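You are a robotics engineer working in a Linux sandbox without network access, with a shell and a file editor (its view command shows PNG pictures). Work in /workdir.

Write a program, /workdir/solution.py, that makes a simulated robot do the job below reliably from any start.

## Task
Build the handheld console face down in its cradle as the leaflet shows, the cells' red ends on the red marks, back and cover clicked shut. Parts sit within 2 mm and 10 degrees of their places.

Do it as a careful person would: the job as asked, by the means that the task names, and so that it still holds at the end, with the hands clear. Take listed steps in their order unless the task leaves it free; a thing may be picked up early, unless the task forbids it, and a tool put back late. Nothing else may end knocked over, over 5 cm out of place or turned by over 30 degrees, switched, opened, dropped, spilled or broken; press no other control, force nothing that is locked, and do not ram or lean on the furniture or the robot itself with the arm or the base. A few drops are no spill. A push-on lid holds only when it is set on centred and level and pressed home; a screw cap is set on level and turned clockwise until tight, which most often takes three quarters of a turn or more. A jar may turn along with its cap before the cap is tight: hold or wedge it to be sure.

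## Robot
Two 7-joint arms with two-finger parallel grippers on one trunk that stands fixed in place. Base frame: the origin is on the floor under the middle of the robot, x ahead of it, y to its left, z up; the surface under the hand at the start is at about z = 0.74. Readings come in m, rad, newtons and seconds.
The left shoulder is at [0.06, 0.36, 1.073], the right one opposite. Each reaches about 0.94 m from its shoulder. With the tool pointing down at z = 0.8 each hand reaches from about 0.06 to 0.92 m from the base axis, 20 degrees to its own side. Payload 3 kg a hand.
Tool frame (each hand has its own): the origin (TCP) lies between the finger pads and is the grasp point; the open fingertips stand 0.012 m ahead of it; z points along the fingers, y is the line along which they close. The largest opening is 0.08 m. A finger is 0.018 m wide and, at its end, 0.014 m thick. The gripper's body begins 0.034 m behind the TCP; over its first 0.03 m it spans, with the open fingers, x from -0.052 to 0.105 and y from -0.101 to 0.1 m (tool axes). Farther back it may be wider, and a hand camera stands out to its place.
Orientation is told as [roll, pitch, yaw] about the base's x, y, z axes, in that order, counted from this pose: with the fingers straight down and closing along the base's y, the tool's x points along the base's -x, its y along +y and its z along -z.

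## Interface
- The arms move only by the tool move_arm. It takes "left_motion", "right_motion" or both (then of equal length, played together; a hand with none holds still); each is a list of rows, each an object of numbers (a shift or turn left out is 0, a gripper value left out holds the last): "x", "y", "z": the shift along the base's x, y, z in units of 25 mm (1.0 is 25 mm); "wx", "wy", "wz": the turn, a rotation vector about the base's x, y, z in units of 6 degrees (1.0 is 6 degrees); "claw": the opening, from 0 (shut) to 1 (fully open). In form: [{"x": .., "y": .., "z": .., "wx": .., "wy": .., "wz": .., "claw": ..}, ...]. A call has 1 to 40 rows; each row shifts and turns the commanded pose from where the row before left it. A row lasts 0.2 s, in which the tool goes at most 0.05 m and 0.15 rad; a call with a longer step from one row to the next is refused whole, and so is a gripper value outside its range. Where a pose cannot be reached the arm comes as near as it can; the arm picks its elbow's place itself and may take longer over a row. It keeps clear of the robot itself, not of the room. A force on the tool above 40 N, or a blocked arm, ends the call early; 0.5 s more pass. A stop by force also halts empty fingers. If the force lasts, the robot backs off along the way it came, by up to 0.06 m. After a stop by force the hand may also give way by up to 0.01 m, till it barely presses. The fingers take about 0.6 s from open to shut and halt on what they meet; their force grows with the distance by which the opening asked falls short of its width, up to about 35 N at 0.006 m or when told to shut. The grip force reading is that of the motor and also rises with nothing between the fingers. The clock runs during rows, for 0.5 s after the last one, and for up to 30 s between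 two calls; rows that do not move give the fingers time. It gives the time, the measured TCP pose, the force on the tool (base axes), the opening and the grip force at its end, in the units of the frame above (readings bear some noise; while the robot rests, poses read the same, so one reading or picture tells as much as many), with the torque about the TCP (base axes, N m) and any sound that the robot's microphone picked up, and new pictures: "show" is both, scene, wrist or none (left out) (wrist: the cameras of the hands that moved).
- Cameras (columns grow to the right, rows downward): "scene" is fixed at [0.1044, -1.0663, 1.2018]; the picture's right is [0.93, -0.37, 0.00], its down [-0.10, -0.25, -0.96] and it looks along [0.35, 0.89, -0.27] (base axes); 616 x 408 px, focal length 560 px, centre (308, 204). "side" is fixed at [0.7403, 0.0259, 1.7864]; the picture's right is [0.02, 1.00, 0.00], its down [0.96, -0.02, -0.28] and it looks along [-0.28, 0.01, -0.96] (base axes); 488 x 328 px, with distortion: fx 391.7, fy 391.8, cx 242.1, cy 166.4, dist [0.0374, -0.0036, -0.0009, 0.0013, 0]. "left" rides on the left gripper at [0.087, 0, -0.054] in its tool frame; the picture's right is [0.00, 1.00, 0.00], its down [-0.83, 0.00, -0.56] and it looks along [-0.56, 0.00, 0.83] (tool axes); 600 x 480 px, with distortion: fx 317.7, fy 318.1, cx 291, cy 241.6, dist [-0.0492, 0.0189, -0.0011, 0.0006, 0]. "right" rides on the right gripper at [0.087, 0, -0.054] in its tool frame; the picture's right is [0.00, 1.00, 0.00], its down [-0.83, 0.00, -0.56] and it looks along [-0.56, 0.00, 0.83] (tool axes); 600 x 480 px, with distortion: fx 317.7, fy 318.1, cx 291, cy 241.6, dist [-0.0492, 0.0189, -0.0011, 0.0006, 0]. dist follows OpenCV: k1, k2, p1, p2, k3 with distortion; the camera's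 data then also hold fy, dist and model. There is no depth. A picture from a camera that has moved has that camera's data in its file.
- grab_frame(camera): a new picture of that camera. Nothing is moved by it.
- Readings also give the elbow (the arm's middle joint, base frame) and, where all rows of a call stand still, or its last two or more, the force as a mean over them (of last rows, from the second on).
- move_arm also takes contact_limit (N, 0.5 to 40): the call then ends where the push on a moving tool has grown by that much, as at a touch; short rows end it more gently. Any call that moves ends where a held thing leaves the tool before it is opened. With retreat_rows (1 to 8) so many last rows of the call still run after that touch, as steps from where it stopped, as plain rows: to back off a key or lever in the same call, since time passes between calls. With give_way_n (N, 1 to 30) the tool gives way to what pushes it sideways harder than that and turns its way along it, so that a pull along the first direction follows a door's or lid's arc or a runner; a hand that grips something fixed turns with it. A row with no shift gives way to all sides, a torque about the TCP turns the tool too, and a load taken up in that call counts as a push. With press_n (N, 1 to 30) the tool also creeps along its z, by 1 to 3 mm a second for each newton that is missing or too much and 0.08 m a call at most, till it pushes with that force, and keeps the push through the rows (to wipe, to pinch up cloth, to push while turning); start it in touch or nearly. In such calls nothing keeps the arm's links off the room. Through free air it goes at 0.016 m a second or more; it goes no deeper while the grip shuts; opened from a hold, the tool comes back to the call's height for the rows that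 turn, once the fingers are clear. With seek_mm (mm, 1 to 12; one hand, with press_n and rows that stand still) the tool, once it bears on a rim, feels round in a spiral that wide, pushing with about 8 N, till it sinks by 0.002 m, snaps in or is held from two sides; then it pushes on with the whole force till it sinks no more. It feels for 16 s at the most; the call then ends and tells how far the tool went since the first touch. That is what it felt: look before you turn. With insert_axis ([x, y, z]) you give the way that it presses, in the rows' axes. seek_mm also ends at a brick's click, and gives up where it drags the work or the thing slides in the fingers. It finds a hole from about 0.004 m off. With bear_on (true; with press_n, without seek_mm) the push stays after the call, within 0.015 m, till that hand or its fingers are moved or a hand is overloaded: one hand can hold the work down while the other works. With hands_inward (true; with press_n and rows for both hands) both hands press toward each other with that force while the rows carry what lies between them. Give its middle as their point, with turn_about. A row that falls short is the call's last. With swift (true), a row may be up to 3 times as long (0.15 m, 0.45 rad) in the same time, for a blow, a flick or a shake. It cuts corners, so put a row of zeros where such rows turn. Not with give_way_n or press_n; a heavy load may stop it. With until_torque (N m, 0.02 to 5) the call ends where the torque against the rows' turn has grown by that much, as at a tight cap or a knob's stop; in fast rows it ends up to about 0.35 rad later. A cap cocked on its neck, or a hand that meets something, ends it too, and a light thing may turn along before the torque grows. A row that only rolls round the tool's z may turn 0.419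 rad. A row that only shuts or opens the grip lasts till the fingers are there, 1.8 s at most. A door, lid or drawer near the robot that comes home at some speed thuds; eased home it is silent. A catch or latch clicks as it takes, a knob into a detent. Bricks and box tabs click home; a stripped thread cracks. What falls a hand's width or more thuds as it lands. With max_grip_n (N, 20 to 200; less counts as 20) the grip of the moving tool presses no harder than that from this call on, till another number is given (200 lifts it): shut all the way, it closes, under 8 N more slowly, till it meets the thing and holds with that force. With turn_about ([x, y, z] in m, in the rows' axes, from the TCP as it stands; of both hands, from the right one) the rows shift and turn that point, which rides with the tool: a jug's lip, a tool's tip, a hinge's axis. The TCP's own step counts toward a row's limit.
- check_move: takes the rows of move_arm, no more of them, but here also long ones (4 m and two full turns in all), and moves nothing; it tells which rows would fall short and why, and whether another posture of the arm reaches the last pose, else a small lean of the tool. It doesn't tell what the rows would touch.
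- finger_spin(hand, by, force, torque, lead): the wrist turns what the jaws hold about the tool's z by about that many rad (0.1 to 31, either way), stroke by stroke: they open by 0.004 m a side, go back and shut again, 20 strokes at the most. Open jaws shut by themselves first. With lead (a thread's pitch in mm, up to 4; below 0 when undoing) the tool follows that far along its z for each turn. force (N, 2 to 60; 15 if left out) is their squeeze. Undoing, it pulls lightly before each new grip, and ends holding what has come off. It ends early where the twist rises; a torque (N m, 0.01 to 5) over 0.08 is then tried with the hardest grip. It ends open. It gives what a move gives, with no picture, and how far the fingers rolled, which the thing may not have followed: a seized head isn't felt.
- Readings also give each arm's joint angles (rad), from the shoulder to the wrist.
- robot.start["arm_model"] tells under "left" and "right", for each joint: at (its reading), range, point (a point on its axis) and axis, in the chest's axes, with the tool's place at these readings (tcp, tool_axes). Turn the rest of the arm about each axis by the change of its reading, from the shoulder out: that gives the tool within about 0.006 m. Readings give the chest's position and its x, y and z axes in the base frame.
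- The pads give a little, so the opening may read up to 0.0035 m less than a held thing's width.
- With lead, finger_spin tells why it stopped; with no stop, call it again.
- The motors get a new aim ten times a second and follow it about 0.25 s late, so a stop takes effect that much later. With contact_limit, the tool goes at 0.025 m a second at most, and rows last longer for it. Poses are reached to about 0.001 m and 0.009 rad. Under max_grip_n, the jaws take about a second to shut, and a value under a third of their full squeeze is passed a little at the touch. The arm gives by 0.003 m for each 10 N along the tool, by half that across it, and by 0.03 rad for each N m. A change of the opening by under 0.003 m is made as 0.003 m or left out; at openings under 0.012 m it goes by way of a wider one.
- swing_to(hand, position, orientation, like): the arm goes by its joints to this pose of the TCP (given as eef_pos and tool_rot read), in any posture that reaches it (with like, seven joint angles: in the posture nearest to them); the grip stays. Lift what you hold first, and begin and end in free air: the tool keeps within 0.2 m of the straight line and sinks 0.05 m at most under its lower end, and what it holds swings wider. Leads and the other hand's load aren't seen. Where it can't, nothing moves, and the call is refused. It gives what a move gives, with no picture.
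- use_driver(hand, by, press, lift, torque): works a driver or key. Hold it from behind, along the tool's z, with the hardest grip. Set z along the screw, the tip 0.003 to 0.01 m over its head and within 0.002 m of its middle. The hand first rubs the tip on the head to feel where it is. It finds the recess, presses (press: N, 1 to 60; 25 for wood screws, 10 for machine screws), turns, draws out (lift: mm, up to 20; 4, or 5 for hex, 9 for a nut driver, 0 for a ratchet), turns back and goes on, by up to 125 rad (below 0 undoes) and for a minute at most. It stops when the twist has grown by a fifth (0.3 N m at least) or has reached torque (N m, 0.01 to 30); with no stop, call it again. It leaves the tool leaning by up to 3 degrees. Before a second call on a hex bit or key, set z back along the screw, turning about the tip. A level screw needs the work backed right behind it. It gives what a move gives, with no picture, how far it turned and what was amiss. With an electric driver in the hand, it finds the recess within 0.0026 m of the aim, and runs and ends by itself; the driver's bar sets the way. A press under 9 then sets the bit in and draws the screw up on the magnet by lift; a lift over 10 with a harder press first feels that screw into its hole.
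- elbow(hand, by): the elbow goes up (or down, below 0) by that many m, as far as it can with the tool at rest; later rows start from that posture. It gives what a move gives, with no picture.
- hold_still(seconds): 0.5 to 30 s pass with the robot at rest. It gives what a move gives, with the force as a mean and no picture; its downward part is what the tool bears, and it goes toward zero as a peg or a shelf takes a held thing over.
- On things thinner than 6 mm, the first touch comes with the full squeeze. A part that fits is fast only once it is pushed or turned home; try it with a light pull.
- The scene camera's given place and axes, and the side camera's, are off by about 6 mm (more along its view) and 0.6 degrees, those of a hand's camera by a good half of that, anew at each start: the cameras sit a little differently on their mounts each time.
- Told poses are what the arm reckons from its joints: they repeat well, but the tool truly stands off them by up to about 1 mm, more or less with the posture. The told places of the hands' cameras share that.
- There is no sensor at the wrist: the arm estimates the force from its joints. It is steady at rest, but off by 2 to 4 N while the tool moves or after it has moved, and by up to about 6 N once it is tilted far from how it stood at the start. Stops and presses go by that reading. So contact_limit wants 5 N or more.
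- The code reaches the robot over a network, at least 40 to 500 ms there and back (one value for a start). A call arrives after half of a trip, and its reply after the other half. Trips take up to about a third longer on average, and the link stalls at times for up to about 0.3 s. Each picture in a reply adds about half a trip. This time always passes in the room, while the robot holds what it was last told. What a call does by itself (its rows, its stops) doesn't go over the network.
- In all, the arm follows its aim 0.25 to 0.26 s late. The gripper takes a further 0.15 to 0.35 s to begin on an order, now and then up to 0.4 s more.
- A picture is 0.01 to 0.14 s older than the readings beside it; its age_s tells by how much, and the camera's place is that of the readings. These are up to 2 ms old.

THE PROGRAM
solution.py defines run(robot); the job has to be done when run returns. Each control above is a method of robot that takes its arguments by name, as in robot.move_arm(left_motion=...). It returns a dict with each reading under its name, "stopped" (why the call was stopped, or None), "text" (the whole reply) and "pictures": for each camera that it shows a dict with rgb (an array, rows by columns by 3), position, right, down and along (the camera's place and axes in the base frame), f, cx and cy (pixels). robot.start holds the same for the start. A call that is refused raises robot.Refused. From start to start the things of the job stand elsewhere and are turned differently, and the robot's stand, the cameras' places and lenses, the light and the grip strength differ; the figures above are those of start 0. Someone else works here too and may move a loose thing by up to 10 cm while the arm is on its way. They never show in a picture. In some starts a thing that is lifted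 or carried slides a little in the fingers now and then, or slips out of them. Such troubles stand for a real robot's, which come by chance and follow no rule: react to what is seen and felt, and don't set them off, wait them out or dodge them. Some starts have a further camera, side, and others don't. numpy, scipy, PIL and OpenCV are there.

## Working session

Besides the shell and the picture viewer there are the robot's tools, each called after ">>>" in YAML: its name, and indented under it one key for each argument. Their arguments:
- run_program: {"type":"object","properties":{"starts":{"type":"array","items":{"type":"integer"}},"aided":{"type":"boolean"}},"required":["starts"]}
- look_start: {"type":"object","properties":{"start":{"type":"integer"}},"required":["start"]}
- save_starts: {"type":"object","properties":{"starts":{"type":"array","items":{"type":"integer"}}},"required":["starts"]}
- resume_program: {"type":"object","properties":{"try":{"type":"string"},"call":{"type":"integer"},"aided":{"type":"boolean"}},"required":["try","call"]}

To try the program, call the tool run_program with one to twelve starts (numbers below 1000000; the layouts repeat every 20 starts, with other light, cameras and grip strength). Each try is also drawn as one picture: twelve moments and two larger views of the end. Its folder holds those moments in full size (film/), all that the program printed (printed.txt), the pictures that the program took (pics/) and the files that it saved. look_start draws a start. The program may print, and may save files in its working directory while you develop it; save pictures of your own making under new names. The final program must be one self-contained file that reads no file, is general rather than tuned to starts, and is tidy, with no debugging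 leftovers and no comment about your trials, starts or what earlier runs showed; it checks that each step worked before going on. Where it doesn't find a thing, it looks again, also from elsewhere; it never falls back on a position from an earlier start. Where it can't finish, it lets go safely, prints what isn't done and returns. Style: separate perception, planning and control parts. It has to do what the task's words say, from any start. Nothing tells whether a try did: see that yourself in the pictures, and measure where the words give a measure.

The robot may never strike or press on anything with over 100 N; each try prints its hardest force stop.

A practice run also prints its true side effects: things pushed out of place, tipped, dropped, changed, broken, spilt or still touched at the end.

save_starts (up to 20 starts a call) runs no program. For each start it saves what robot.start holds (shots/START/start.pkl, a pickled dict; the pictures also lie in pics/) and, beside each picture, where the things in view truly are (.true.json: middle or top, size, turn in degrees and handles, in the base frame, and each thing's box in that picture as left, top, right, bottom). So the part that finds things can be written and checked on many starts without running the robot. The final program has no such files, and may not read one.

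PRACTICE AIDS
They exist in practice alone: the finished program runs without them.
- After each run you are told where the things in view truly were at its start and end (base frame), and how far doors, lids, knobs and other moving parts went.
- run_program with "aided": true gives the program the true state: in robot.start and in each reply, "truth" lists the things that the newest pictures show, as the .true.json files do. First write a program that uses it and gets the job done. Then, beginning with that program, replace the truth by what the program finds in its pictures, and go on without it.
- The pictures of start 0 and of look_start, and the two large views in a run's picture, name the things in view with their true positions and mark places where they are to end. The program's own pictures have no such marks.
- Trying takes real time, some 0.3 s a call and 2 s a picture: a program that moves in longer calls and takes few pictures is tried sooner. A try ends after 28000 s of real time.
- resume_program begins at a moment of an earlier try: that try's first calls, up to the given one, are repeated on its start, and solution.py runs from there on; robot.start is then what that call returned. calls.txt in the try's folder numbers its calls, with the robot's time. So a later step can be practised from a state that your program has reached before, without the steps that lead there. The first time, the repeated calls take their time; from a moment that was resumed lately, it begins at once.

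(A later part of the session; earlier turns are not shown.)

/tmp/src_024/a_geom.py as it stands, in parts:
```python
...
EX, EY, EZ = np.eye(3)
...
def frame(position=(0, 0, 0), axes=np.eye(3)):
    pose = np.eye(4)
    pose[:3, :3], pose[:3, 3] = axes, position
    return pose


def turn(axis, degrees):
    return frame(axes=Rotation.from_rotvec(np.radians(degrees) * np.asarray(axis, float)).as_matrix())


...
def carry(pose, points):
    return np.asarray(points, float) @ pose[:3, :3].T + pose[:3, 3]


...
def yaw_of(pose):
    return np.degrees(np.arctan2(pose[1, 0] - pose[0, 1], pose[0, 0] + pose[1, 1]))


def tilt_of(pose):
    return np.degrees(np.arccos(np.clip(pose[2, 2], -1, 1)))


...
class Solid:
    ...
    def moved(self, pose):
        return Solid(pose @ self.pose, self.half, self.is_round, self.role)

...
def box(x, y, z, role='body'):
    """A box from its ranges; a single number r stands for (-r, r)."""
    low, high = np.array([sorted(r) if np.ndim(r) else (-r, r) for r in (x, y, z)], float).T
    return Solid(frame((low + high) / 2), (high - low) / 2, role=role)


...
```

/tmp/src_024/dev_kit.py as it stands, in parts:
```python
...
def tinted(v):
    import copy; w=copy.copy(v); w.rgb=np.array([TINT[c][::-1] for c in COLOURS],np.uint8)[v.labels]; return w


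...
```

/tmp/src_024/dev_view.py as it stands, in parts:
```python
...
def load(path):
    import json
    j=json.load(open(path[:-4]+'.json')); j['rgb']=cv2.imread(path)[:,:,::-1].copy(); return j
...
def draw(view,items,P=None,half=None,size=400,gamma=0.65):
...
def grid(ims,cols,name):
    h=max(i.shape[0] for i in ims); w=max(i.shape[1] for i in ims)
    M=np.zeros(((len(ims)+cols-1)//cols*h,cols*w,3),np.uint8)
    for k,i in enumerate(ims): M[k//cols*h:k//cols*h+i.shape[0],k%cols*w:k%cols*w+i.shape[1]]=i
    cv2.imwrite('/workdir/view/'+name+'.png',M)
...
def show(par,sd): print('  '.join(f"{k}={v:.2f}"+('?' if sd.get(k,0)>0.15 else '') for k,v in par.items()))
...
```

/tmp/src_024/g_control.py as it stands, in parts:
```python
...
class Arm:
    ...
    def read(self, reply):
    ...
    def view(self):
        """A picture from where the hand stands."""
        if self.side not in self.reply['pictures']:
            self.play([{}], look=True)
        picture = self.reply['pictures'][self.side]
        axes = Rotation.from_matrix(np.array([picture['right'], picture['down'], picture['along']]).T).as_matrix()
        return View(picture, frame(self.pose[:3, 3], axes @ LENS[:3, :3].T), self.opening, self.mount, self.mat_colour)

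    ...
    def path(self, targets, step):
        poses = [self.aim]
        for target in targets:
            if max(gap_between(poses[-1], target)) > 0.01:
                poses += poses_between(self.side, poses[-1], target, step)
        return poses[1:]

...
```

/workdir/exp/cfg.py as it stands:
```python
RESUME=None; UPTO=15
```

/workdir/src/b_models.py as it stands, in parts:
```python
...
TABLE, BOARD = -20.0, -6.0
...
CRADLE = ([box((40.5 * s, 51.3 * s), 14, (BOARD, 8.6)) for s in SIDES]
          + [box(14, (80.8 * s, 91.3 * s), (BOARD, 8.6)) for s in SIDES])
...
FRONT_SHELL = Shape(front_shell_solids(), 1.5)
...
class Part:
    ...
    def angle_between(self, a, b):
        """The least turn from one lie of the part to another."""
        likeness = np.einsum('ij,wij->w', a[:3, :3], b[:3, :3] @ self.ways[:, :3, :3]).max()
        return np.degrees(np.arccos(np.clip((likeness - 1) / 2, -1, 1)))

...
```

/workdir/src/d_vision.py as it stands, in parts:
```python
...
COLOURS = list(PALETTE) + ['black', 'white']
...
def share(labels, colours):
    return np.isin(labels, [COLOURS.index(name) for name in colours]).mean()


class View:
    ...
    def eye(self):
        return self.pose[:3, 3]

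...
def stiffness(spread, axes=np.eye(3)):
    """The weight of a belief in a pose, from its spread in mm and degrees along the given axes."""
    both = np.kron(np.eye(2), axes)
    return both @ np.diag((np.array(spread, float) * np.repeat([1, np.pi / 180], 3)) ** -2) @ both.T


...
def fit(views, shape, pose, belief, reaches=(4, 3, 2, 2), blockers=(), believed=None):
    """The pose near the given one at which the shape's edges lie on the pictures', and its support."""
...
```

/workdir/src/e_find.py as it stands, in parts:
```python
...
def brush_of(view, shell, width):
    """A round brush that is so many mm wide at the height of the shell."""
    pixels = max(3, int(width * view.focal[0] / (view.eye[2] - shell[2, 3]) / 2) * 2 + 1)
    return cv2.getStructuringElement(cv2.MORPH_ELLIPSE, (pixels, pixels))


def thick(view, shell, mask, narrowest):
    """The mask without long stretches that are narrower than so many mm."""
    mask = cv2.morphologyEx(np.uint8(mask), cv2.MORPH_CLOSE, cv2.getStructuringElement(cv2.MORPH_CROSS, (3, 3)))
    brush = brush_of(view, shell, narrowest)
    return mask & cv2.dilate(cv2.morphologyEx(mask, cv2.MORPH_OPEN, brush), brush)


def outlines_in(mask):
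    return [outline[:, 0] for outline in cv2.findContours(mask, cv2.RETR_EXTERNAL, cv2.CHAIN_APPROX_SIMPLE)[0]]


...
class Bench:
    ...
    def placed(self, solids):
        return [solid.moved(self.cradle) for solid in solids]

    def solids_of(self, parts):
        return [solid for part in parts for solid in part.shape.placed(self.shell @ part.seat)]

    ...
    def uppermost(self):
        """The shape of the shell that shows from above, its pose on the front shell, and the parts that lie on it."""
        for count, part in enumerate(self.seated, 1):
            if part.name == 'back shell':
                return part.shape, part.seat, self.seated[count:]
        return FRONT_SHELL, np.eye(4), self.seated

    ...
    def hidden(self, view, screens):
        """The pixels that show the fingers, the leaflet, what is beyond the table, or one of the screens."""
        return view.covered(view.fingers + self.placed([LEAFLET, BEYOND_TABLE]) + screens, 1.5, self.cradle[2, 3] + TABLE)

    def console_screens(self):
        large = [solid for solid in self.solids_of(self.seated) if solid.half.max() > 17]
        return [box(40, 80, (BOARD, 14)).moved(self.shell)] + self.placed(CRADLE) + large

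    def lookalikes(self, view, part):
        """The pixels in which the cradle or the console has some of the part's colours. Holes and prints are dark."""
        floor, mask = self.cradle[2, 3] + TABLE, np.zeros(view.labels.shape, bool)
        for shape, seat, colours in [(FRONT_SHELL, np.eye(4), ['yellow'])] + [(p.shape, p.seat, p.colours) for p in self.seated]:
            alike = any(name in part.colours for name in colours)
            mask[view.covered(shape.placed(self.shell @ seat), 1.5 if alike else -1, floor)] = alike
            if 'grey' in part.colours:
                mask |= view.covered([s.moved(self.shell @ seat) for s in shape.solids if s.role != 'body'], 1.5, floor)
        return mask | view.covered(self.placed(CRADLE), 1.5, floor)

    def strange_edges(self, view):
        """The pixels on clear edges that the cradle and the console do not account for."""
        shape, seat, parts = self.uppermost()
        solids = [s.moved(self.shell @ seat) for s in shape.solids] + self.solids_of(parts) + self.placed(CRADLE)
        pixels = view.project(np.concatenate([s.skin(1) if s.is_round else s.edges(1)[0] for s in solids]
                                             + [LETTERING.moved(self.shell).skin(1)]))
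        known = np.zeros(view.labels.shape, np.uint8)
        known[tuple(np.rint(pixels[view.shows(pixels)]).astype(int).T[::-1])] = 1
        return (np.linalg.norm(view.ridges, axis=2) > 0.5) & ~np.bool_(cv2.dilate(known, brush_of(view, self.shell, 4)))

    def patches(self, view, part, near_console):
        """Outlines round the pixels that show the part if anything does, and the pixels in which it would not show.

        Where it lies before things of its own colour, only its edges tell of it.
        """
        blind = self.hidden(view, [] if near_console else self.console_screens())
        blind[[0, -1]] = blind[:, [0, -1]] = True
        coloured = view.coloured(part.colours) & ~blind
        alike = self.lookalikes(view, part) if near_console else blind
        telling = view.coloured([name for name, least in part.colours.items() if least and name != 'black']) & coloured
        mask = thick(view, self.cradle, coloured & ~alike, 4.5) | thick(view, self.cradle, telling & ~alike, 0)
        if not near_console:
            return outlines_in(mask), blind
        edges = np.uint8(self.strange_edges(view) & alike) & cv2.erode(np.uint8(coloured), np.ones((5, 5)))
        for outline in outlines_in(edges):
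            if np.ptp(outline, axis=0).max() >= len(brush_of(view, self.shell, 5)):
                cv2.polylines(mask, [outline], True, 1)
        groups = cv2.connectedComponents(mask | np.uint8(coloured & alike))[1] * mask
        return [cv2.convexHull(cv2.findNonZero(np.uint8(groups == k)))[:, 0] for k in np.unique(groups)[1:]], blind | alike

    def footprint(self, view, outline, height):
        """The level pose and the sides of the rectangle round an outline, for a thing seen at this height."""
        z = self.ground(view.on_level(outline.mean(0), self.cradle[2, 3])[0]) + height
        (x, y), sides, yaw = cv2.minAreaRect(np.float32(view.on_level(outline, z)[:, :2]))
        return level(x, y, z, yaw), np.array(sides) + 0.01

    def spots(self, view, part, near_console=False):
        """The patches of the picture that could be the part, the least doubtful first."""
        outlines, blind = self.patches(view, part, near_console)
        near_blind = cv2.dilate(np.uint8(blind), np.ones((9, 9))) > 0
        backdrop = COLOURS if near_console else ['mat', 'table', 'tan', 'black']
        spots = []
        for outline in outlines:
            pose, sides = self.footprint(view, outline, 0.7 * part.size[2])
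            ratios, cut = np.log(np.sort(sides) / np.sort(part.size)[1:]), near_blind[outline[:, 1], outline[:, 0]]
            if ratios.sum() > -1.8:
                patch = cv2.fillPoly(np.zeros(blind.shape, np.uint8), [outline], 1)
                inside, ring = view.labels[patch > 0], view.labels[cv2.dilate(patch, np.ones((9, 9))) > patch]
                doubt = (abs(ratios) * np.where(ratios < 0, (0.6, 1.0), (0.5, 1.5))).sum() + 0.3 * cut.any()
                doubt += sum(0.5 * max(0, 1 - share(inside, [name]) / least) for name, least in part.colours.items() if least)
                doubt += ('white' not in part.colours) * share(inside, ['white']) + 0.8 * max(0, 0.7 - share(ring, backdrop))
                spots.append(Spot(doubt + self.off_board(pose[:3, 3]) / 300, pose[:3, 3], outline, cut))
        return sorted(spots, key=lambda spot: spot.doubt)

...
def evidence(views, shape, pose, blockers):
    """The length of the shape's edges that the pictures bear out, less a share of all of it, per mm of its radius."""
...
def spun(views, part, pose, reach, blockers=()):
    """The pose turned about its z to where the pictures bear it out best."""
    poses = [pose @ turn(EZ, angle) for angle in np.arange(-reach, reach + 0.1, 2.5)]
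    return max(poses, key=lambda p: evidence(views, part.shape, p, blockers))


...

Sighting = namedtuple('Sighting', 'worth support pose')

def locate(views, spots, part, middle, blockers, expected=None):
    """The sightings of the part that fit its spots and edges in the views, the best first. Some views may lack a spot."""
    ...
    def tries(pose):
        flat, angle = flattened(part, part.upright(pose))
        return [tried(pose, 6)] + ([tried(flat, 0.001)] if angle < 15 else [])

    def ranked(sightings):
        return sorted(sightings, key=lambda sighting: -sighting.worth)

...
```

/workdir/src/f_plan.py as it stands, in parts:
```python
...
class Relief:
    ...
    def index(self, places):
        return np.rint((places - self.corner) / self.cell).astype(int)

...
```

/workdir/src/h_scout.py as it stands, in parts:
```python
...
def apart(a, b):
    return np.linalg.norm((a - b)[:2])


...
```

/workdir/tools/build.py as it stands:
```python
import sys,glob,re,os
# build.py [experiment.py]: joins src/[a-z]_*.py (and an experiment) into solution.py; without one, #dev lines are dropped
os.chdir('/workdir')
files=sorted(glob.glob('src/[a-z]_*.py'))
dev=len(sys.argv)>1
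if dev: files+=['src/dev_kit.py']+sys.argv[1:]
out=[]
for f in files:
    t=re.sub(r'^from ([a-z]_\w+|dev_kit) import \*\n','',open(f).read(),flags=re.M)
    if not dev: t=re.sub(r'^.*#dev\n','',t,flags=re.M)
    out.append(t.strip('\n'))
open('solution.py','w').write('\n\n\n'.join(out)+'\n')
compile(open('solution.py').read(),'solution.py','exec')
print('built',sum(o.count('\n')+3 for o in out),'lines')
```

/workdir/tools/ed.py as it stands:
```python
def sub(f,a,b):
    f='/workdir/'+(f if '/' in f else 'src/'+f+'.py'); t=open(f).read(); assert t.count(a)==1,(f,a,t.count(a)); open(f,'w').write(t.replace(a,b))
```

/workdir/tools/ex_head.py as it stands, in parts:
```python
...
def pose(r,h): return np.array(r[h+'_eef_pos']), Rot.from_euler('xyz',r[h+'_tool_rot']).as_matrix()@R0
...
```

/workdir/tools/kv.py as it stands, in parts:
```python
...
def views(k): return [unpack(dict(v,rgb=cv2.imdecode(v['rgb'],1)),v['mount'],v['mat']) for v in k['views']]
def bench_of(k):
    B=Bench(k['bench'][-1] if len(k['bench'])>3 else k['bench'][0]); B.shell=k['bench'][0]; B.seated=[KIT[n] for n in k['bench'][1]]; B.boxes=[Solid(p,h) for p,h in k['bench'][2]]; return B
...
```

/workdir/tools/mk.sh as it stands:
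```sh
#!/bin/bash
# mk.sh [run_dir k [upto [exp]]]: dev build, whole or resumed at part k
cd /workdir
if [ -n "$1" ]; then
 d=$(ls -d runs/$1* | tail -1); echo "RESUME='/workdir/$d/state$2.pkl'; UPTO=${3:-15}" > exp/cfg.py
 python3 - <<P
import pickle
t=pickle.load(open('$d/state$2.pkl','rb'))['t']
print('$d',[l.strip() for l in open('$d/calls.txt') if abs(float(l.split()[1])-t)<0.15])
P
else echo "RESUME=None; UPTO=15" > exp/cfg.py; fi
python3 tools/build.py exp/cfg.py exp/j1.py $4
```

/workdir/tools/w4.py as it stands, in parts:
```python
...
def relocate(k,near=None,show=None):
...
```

View /workdir/view/kv.png

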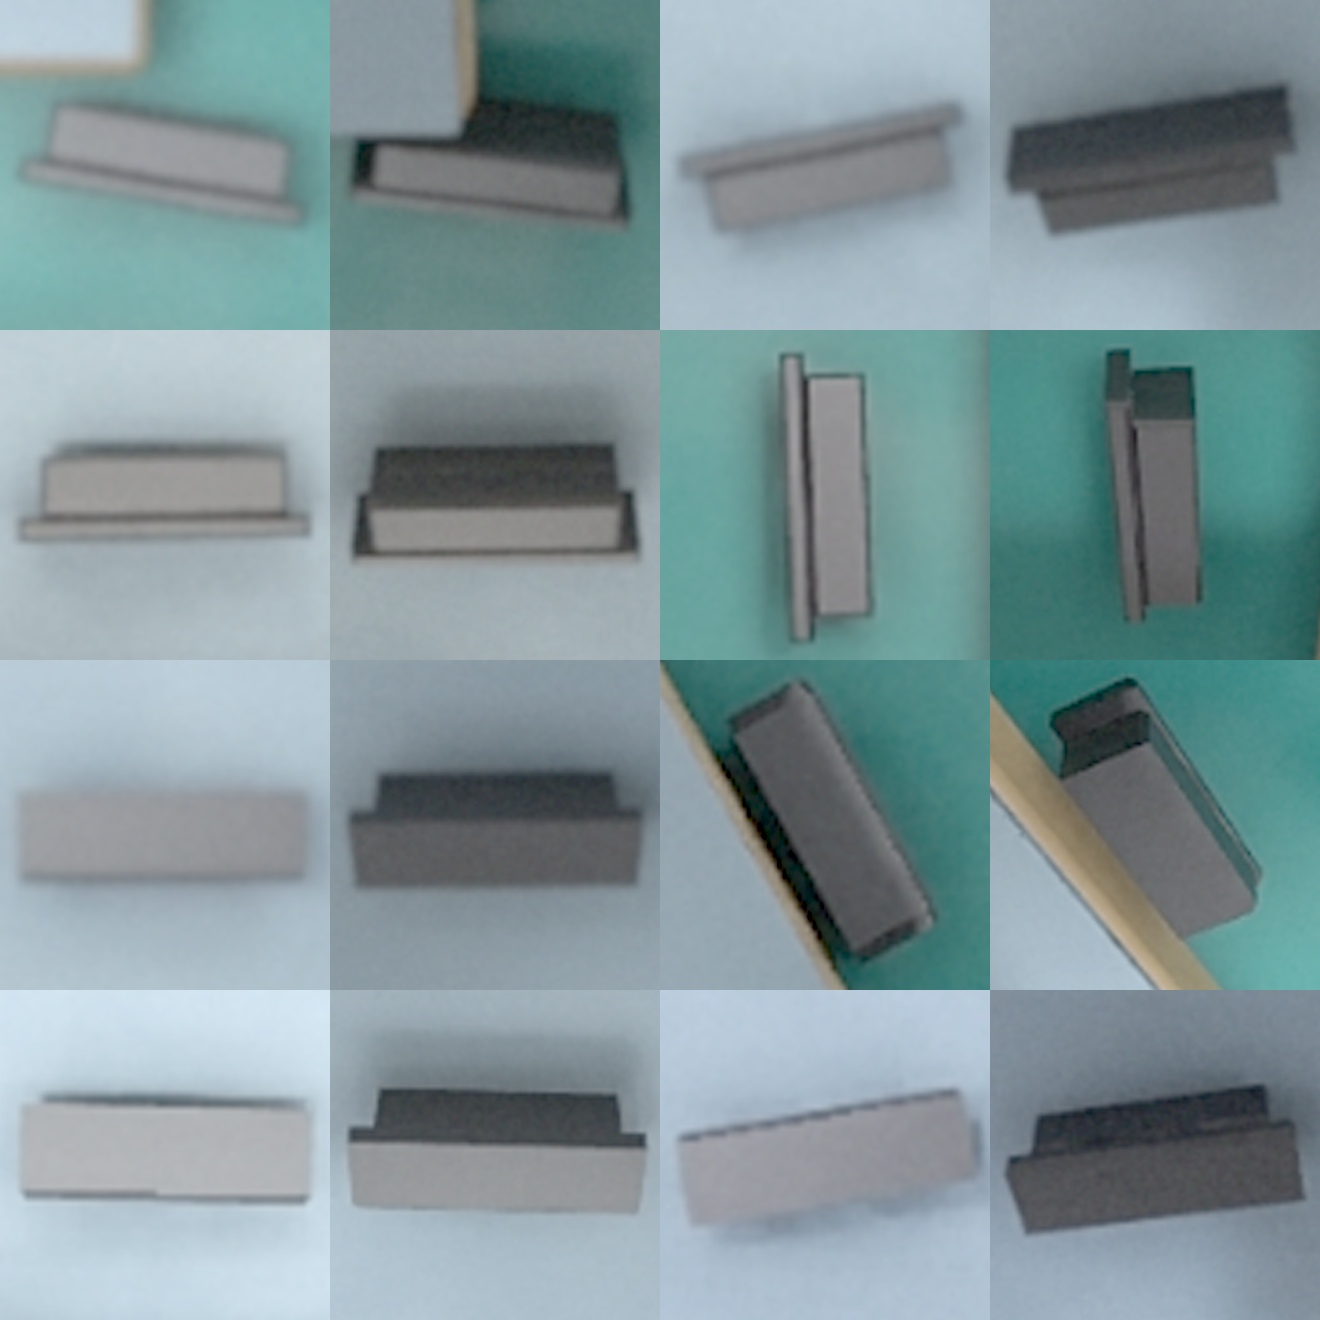

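```bash
cd /workdir; cat > /tmp/e3.py <<'E'
import sys; sys.path.insert(0,'/workdir/tools')
from ed import sub
sub('b_models',"""    shoulder = [box((-4.5, -1.7), 15.35, (1, 10)), box((-1.7, 4.5), 13, (1, 10)),
                box((-2.2, -1.2), 13, (-5, -1), 'print').moved(turn(EX, 180))]
""","""    shoulder = [box((-4.5, -1.7), 15.35, (1.5, 10)), box((-1.7, 4.5), 13, (1.5, 10)),
                box((-3.9, -2.3), 14.6, (0, 1.5)), box((-1.1, 3.8), 12.3, (0, 1.5))]
""")
sub('b_models','''The small ones are drawn without the chamfer at their foot."""''','''The chamfer at a small part's foot is left out, unless it alone tells up from down."""''')
sub('e_find',"likely += expected is not None and part.angle_between(expected, pose) < 50","likely += 0.4 * (expected is not None and part.angle_between(expected, pose) < 50)")
sub('e_find',"""    return ranked(found + tries(spun(views, part, found[0].pose, 45, blockers)))
""","""    twins = [found[0].pose @ frame(part.middle) @ turn(axis, 180) @ frame(-part.middle) for axis in np.eye(3)]
    return ranked(sum(map(tries, twins + [spun(views, part, found[0].pose, 45, blockers)]), found))
""")
E
python3 /tmp/e3.py; cd tools; cat > w7.py <<'E'
from w4 import *
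from multiprocessing import Pool
D=pickle.load(open('/workdir/data/seen.pkl','rb'))
def one(i):
    k=D[i]; part=KIT[k['part']]; g,S=relocate(k); t=k['true'].get('tilt') or 0
    if not g: return i,None
    return i,(tilt_of(g.pose),t,g.support,g.worth,np.linalg.norm(carry(g.pose,part.middle)-1000*np.array(k['true']['centre'])))
I=[i for i,k in enumerate(D) if eval(sys.argv[1],dict(k=k,i=i,n=k['part'],t=k['true'].get('tilt') or 0))]
with Pool(2) as p: R=p.map(one,I)
for i,r in R:
    if r is None or abs(r[0]-r[1])>7 and 'cell' not in D[i]['part'] or r[2]+.1*r[3]<0.5 or r[4]>2.6: print(D[i]['run'],D[i]['part'],round(D[i]['t']),r and np.round(r,2))
print(len(R),np.mean([r for _,r in R if r],0))
E
time OMP_NUM_THREADS=1 python3 w7.py "('shoulder' in n and (t>0 or i%3==0)) or (t>5 and 'cell' not in n and i%2==0 and n!='red key') or i%25==0"
```

```text
017_start0 red key 882 None
017_start4 start key strip 468 None
017_start4 start key strip 509 None
017_start4 start key strip 553 None
017_start4 start key strip 669 None
017_start4 start key strip 848 None
017_start4 start key strip 982 None
017_start6 red key 886 None
017_start8 start key strip 606 [90.   74.    0.37  1.12  1.09]
017_start9 teal pad 733 None
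017_start9 teal pad 816 None
017_start9 purple pad 1012 None
017_start9 purple pad 1092 None
017_start9 purple pad 1172 None
017_start9 purple pad 1253 None
017_start9 purple pad 1334 None
017_start9 purple pad 1414 None
017_start9 purple pad 1496 None
017_start9 purple pad 1577 None
017_start9 purple pad 1658 None
017_start9 purple pad 1698 None
017_start9 purple pad 1739 None
024_start33 back shell 1895 [ 9.79 10.    0.55  5.41  2.67]
024_start38 loudspeaker 1273 [115.42 113.     0.39   0.58   1.89]
024_start39 left shoulder key 290 [90.    0.    0.4   2.38  1.43]
129 [47.89 46.77  0.5   3.28  1.  ]
real	3m33.289s
user	6m23.252s
sys	0m2.143s
```

```bash
cd /workdir/tools; cat > w8.py <<'E'
from w4 import *
D=pickle.load(open('/workdir/data/seen.pkl','rb')); ims=[]
for k in D:
    if (k['run'],round(k['t'])) in (('024_start39',290),):
        part=KIT[k['part']]; V=views(k); B=bench_of(k); place=k['place']
        S=[min(B.spots(v,part),key=lambda s:apart(s.middle,place)) for v in V]
        G=locate(V,S,part,place,[],None); seen=[]
        for g in G:
            if all(part.angle_between(g.pose,s.pose)>30 for s in seen):
                seen.append(g); print('%.2f %.2f'%g[:2],round(tilt_of(g.pose)),round(yaw_of(g.pose)),'%.2f'%evidence(V,part.shape,g.pose,[]))
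        print('old',evidence(V,part.shape,k['pose'],[]),fit(V,part.shape,k['pose'],stiffness((2,2,2,.001,.001,6)))[1])
        for v in V: ims.append(draw(v,[(part.shape,G[0].pose)],place,22,330))
        ims.append(draw(V[1],[(part.shape,k['pose'])],place,22,330))
    if (k['run'],round(k['t'])) in (('017_start0',882),('017_start4',509),('017_start9',733)):
        s=[]; g,S=relocate(k,True,s); ims+=(s+s)[:4]; print(k['run'],g and (g[:2],tilt_of(g.pose)),k['true']['tilt'])
grid(ims,4,'kv')
E
OMP_NUM_THREADS=1 python3 w8.py
```

```text
017_start0 ((np.float64(2.890913583642526), np.float64(0.6256702717687905)), np.float64(40.80472126882229)) 41
017_start4 ((np.float64(-0.14337363657115532), np.float64(0.332942698523305)), np.float64(107.59299933938284)) 102
017_start9 ((np.float64(4.815925189069864), np.float64(0.6401685482103837)), np.float64(6.408521702288231)) 6
2.61 0.43 90 178 2.55
2.50 0.42 0 177 2.09
2.38 0.40 90 -2 2.40
1.18 0.26 180 -153 0.84
0.81 0.29 90 178 0.82
0.05 0.23 90 -1 -0.05
-0.15 0.18 0 -1 -0.25
-1.96 0.12 36 -175 -1.22
-2.18 0.14 131 -23 -1.69
-2.47 0.09 180 4 -2.49
old 2.0079627064932093 0.41076600919077694
```

View /workdir/view/kv.png

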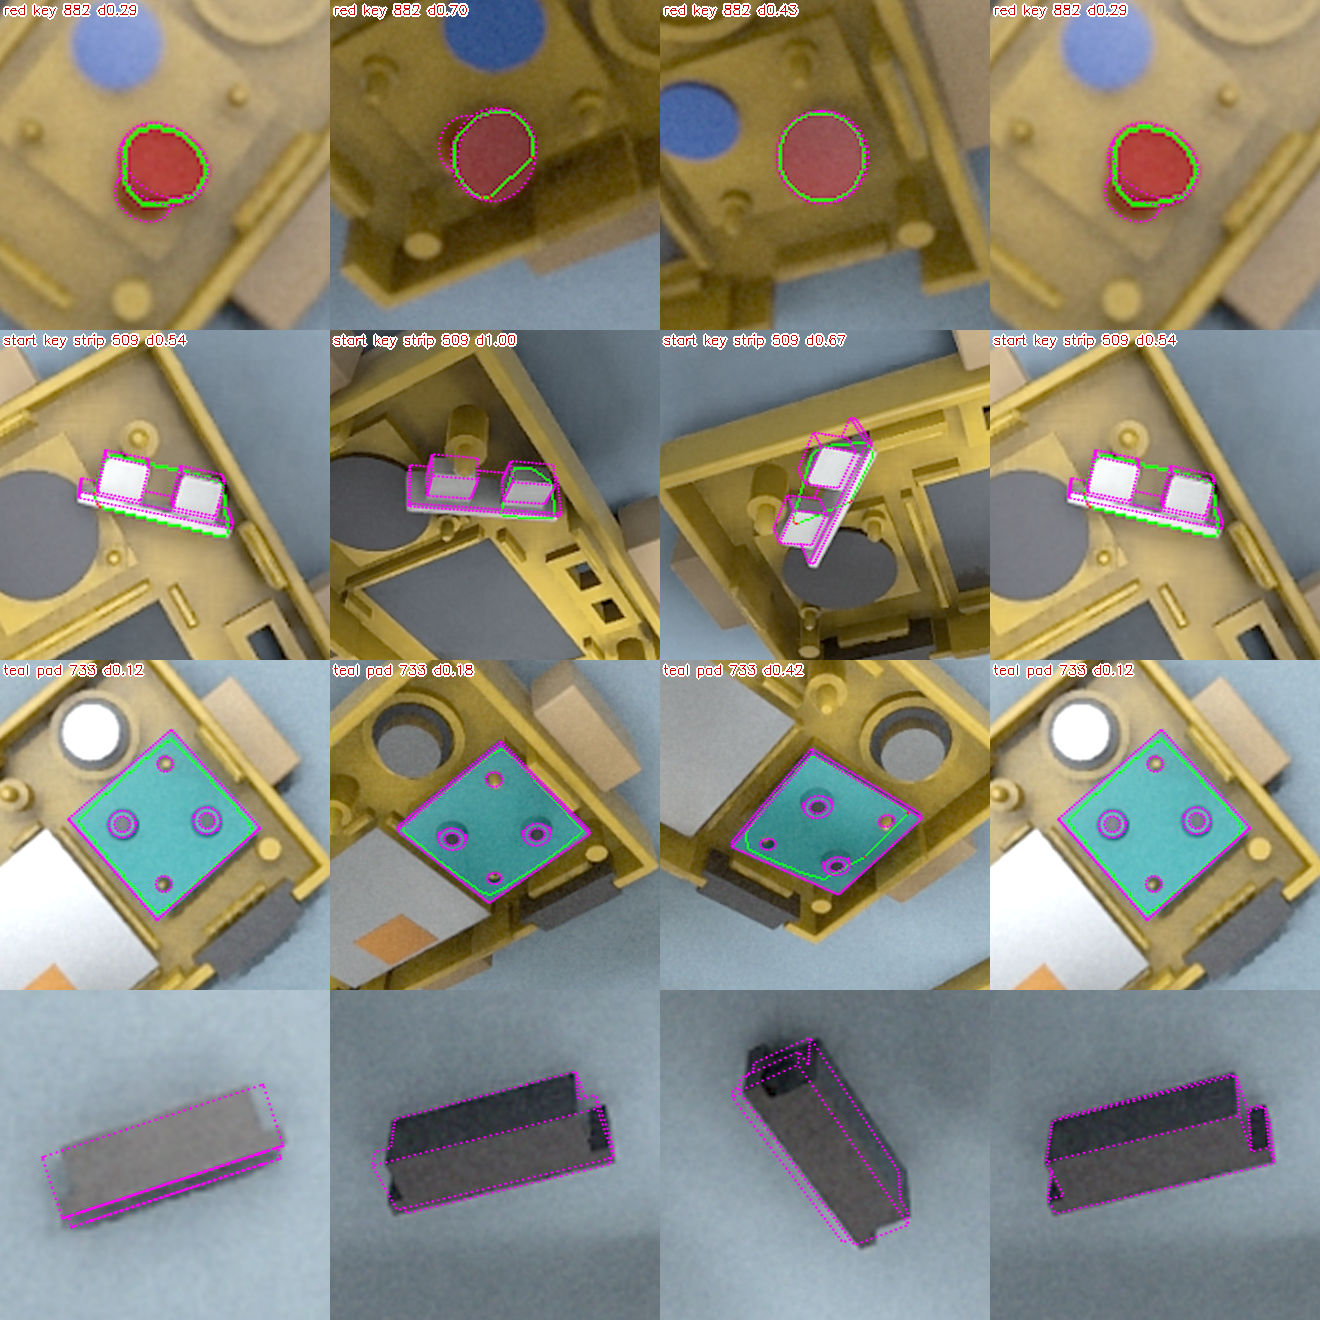

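```bash
cd /workdir; cat > /tmp/e4.py <<'E'
import sys; sys.path.insert(0,'/workdir/tools')
from ed import sub
sub('b_models',"""    shoulder = [box((-4.5, -1.7), 15.35, (1.5, 10)), box((-1.7, 4.5), 13, (1.5, 10)),
                box((-3.9, -2.3), 14.6, (0, 1.5)), box((-1.1, 3.8), 12.3, (0, 1.5))]
""","""    shoulder = [box((-4.5, -1.7), 15.35, (1, 10)), box((-1.7, 4.5), 13, (1, 10)),
                box((-2.2, -1.2), 13, (-5, -1), 'print').moved(turn(EX, 180))]
""")
sub('b_models','''The chamfer at a small part's foot is left out, unless it alone tells up from down."""''','''The small ones are drawn without the chamfer at their foot."""''')
sub('e_find',"        likely += 0.4 * (expected is not None and part.angle_between(expected, pose) < 50)\n","")
E
python3 /tmp/e4.py; cd tools; sed -i 's/g,S=relocate(k); t=/g,S=relocate(k,bench_of(k).off_console(k["place"])<part.shape.radius+15 and k["expected"] is not None or bench_of(k).on_console(k["place"])); t=/' w7.py;  time OMP_NUM_THREADS=1 python3 w7.py "('shoulder' in n and (t>0 or i%3==0 or k['run']=='024_start39')) or (k['expected'] is not None and (k['run'][:3]!='017' or i%5==0) and not 'back' in n)"
```

```text
Traceback (most recent call last):
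  File "/workdir/tools/w7.py", line 8, in <module>
    I=[i for i,k in enumerate(D) if eval(sys.argv[1],dict(k=k,i=i,n=k['part'],t=k['true'].get('tilt') or 0))]
                                    ~~~~^^^^^^^^^^^^^^^^^^^^^^^^^^^^^^^^^^^^^^^^^^^^^^^^^^^^^^^^^^^^^^^^^^^^
  File "<string>", line 1, in <module>
KeyError: 'expected'

real	0m1.439s
user	0m0.945s
sys	0m0.449s
```

```bash
cd /workdir/tools; sed -i 's/k\["expected"\]/k.get("expected")/' w7.py;  time OMP_NUM_THREADS=1 python3 w7.py "('shoulder' in n and (t>0 or i%3==0 or k['run']=='024_start39')) or (k.get('expected') is not None and (k['run'][:3]!='017' or i%5==0) and not 'back' in n)"
```

```text
014_start9 right shoulder key 346 [53.79 54.    0.41  0.67  1.  ]
017_start4 start key strip 509 [ 47.11 102.     0.28  -0.68   2.03]
017_start4 start key strip 848 [ 60.13 102.     0.2   -1.6   10.97]
017_start6 red key 674 [20.63 29.    0.55  1.77  2.01]
017_start9 right shoulder key 450 [0.   0.   0.35 1.53 1.36]
017_start9 teal pad 858 [180.     6.     0.53   1.41   2.78]
024_start38 start key strip 1058 [74.62 74.    0.39  0.81  0.71]
024_start38 start key strip 1192 [74.49 74.    0.38  1.11  1.26]
133 [39.3  38.82  0.51  2.69  0.97]
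real	2m41.151s
user	5m13.552s
sys	0m1.430s
```

```bash
cd /workdir/tools; cat > w8.py <<'E'
from w4 import *
D=pickle.load(open('/workdir/data/seen.pkl','rb')); ims=[]
for k in D:
    if (k['run'],round(k['t'])) in (('017_start4',848),('017_start9',858)):
        s=[]; g,S=relocate(k,True,s); ims+=(s+s)[:4]; print(k['run'],g and (g[:2],tilt_of(g.pose)),k['true']['tilt'],len(S))
        part=KIT[k['part']]
        ims+=([draw(tinted(v),[],k['place'],part.shape.radius*1.15+14,330,1) for v in views(k)]*2)[:4]
grid(ims,4,'kv')
E
OMP_NUM_THREADS=1 python3 w8.py
```

```text
017_start4 ((np.float64(-1.603215846032534), np.float64(0.1980695539593951)), np.float64(60.13420873783198)) 102 3
017_start9 ((np.float64(1.4074310213503207), np.float64(0.5341962202772716)), np.float64(179.99999236361637)) 6 3
```

View /workdir/view/kv.png

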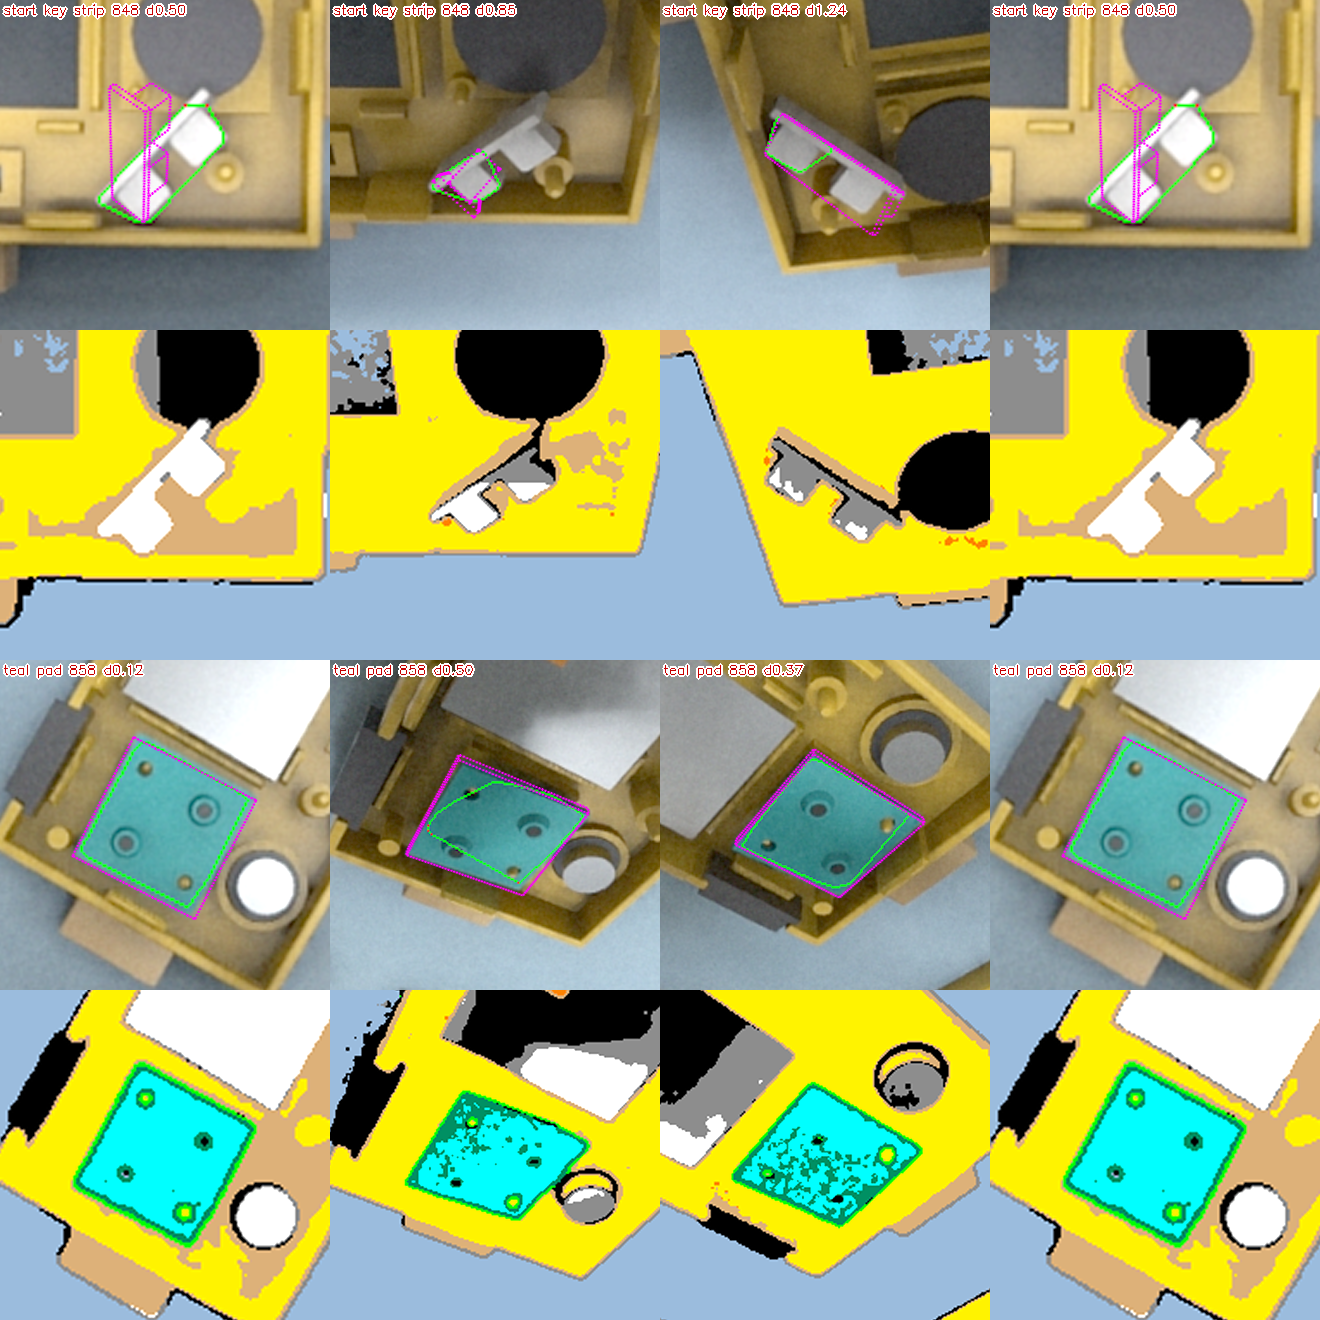

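```bash
cd /workdir; cat > /tmp/e5.py <<'E'
import sys; sys.path.insert(0,'/workdir/tools')
from ed import sub
a=open('/workdir/src/e_find.py').read()
i=a.index("    def lookalikes("); j=a.index("    def strange_edges(")
a=a[:i]+'''    def backdrop(self, view, part):
        """The pixels of the shells' bare plastic, and those in which the cradle or the console has the part's colours."""
        def covered(solids, margin):
            grow = cv2.dilate if margin > 0 else cv2.erode
            mask = view.covered(solids, 0, self.cradle[2, 3] + TABLE)
            return grow(np.uint8(mask), brush_of(view, self.shell, 2 * abs(margin))) > 0

        shape, seat, parts = self.uppermost()
        plastic = FRONT_SHELL.placed(self.shell) + shape.placed(self.shell @ seat)
        dark = [solid.moved(self.shell @ seat) for solid in shape.solids if solid.role != 'body']
        if 'yellow' in part.colours:
            alike = covered(plastic, 2.5) & ~covered(self.solids_of(parts), -3)
        else:
            alike = covered(dark * ('grey' in part.colours) + self.solids_of(p for p in parts if p.colours.keys() & part.colours), 2)
        alike |= covered(self.placed(CRADLE), 2)
        return covered(plastic, -2) & ~covered(dark + self.solids_of(parts), 2) & ~alike, alike

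'''+a[j:]
i=a.index("    def patches("); j=a.index("    def footprint(")
a=a[:i]+'''    def patches(self, view, part, near_console):
        """Outlines round the pixels that show the part if anything does, and the pixels in which it would not show.

        On the bare shell it is whatever is not yellow; before things of its own colour, only its edges tell of it.
        """
        blind = self.hidden(view, [] if near_console else self.console_screens())
        blind[[0, -1]] = blind[:, [0, -1]] = True
        bare, alike = self.backdrop(view, part) if near_console else (False, blind)
        coloured = np.where(bare, ~view.coloured(['yellow', 'tan', 'orange']), view.coloured(part.colours)) & ~blind
        telling = view.coloured([name for name, least in part.colours.items() if least and name != 'black']) & coloured
        mask = thick(view, self.cradle, coloured & ~alike, 4.5) | thick(view, self.cradle, telling & ~alike, 0)
        if not near_console:
            return outlines_in(mask), blind
        edges = np.uint8(self.strange_edges(view) & alike) & cv2.erode(np.uint8(coloured), np.ones((5, 5)))
        for outline in outlines_in(edges):
            if np.ptp(outline, axis=0).max() >= len(brush_of(view, self.shell, 5)):
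                cv2.polylines(mask, [outline], True, 1)
        groups = cv2.connectedComponents(mask | np.uint8(coloured & (alike | bare)))[1] * mask
        return [cv2.convexHull(cv2.findNonZero(np.uint8(groups == k)))[:, 0] for k in np.unique(groups)[1:]], blind | alike

'''+a[j:]
a=a.replace("        backdrop = COLOURS if","        ground = COLOURS if").replace("share(ring, backdrop)","share(ring, ground)")
open('/workdir/src/e_find.py','w').write(a)
sub('e_find',"""    twins = [found[0].pose @ frame(part.middle) @ turn(axis, 180) @ frame(-part.middle) for axis in np.eye(3)]
    return ranked(sum(map(tries, twins + [spun(views, part, found[0].pose, 45, blockers)]), found))
""","""    found = ranked(sum(map(tries, twins_of(part, found[0].pose)), found))
    return ranked(found + tries(spun(views, part, found[0].pose, 45, blockers)))
""")
sub('e_find',"""Sighting = namedtuple(""",'''def twins_of(part, pose):
    """The other lies in which the part fills about the same box as at this pose."""
    lies = [pose]
    for axes in Rotation.create_group('O').as_matrix():
        twin = pose @ frame(part.middle, axes) @ frame(-part.middle)
        if np.allclose(abs(axes) @ part.size, part.size, rtol=0.15) and all(part.angle_between(twin, lie) > 45 for lie in lies):
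            lies.append(twin)
    return lies[1:]


Sighting = namedtuple(''')
E
python3 /tmp/e5.py; cd tools;  time OMP_NUM_THREADS=1 python3 w7.py "bench_of(k).on_console(k['place']) and (i%3==0 or 'strip' in n or round(k['t'])==858) or k['run']=='024_start39'".replace 2>&1 | tail -3; sed -i 's/dict(k=k,i=i/dict(bench_of=bench_of,k=k,i=i/' w7.py;  time OMP_NUM_THREADS=1 python3 w7.py "bench_of(k).on_console(k['place']) and (i%3==0 or 'strip' in n or round(k['t'])==858) or k['run']=='024_start39'"
```

```text
                                    ~~~~^^^^^^^^^^^^^^^^^^^^^^^^^^^^^^^^^^^^^^^^^^^^^^^^^^^^^^^^^^^^^^^^^^^^
  File "<string>", line 1, in <module>
NameError: name 'bench_of' is not defined
017_start4 start key strip 509 [ 84.6  102.     0.39   0.89   0.83]
017_start4 start key strip 553 [ 84.7  102.     0.39   0.83   1.27]
017_start4 start key strip 808 [ 91.83 102.     0.41   1.16   1.23]
017_start4 start key strip 982 [ 91.63 102.     0.42   1.28   1.09]
017_start6 red key 970 [21.95 29.    0.54  1.7   1.61]
50 [27.12 28.8   0.54  3.04  0.93]
real	0m0.942s
user	0m0.651s
sys	0m0.284s

real	1m50.064s
user	3m29.551s
sys	0m0.591s
```

```bash
cd /workdir; tools/mk.sh "" "" "" exp/drop.py
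```

```text
built 2120 lines
```

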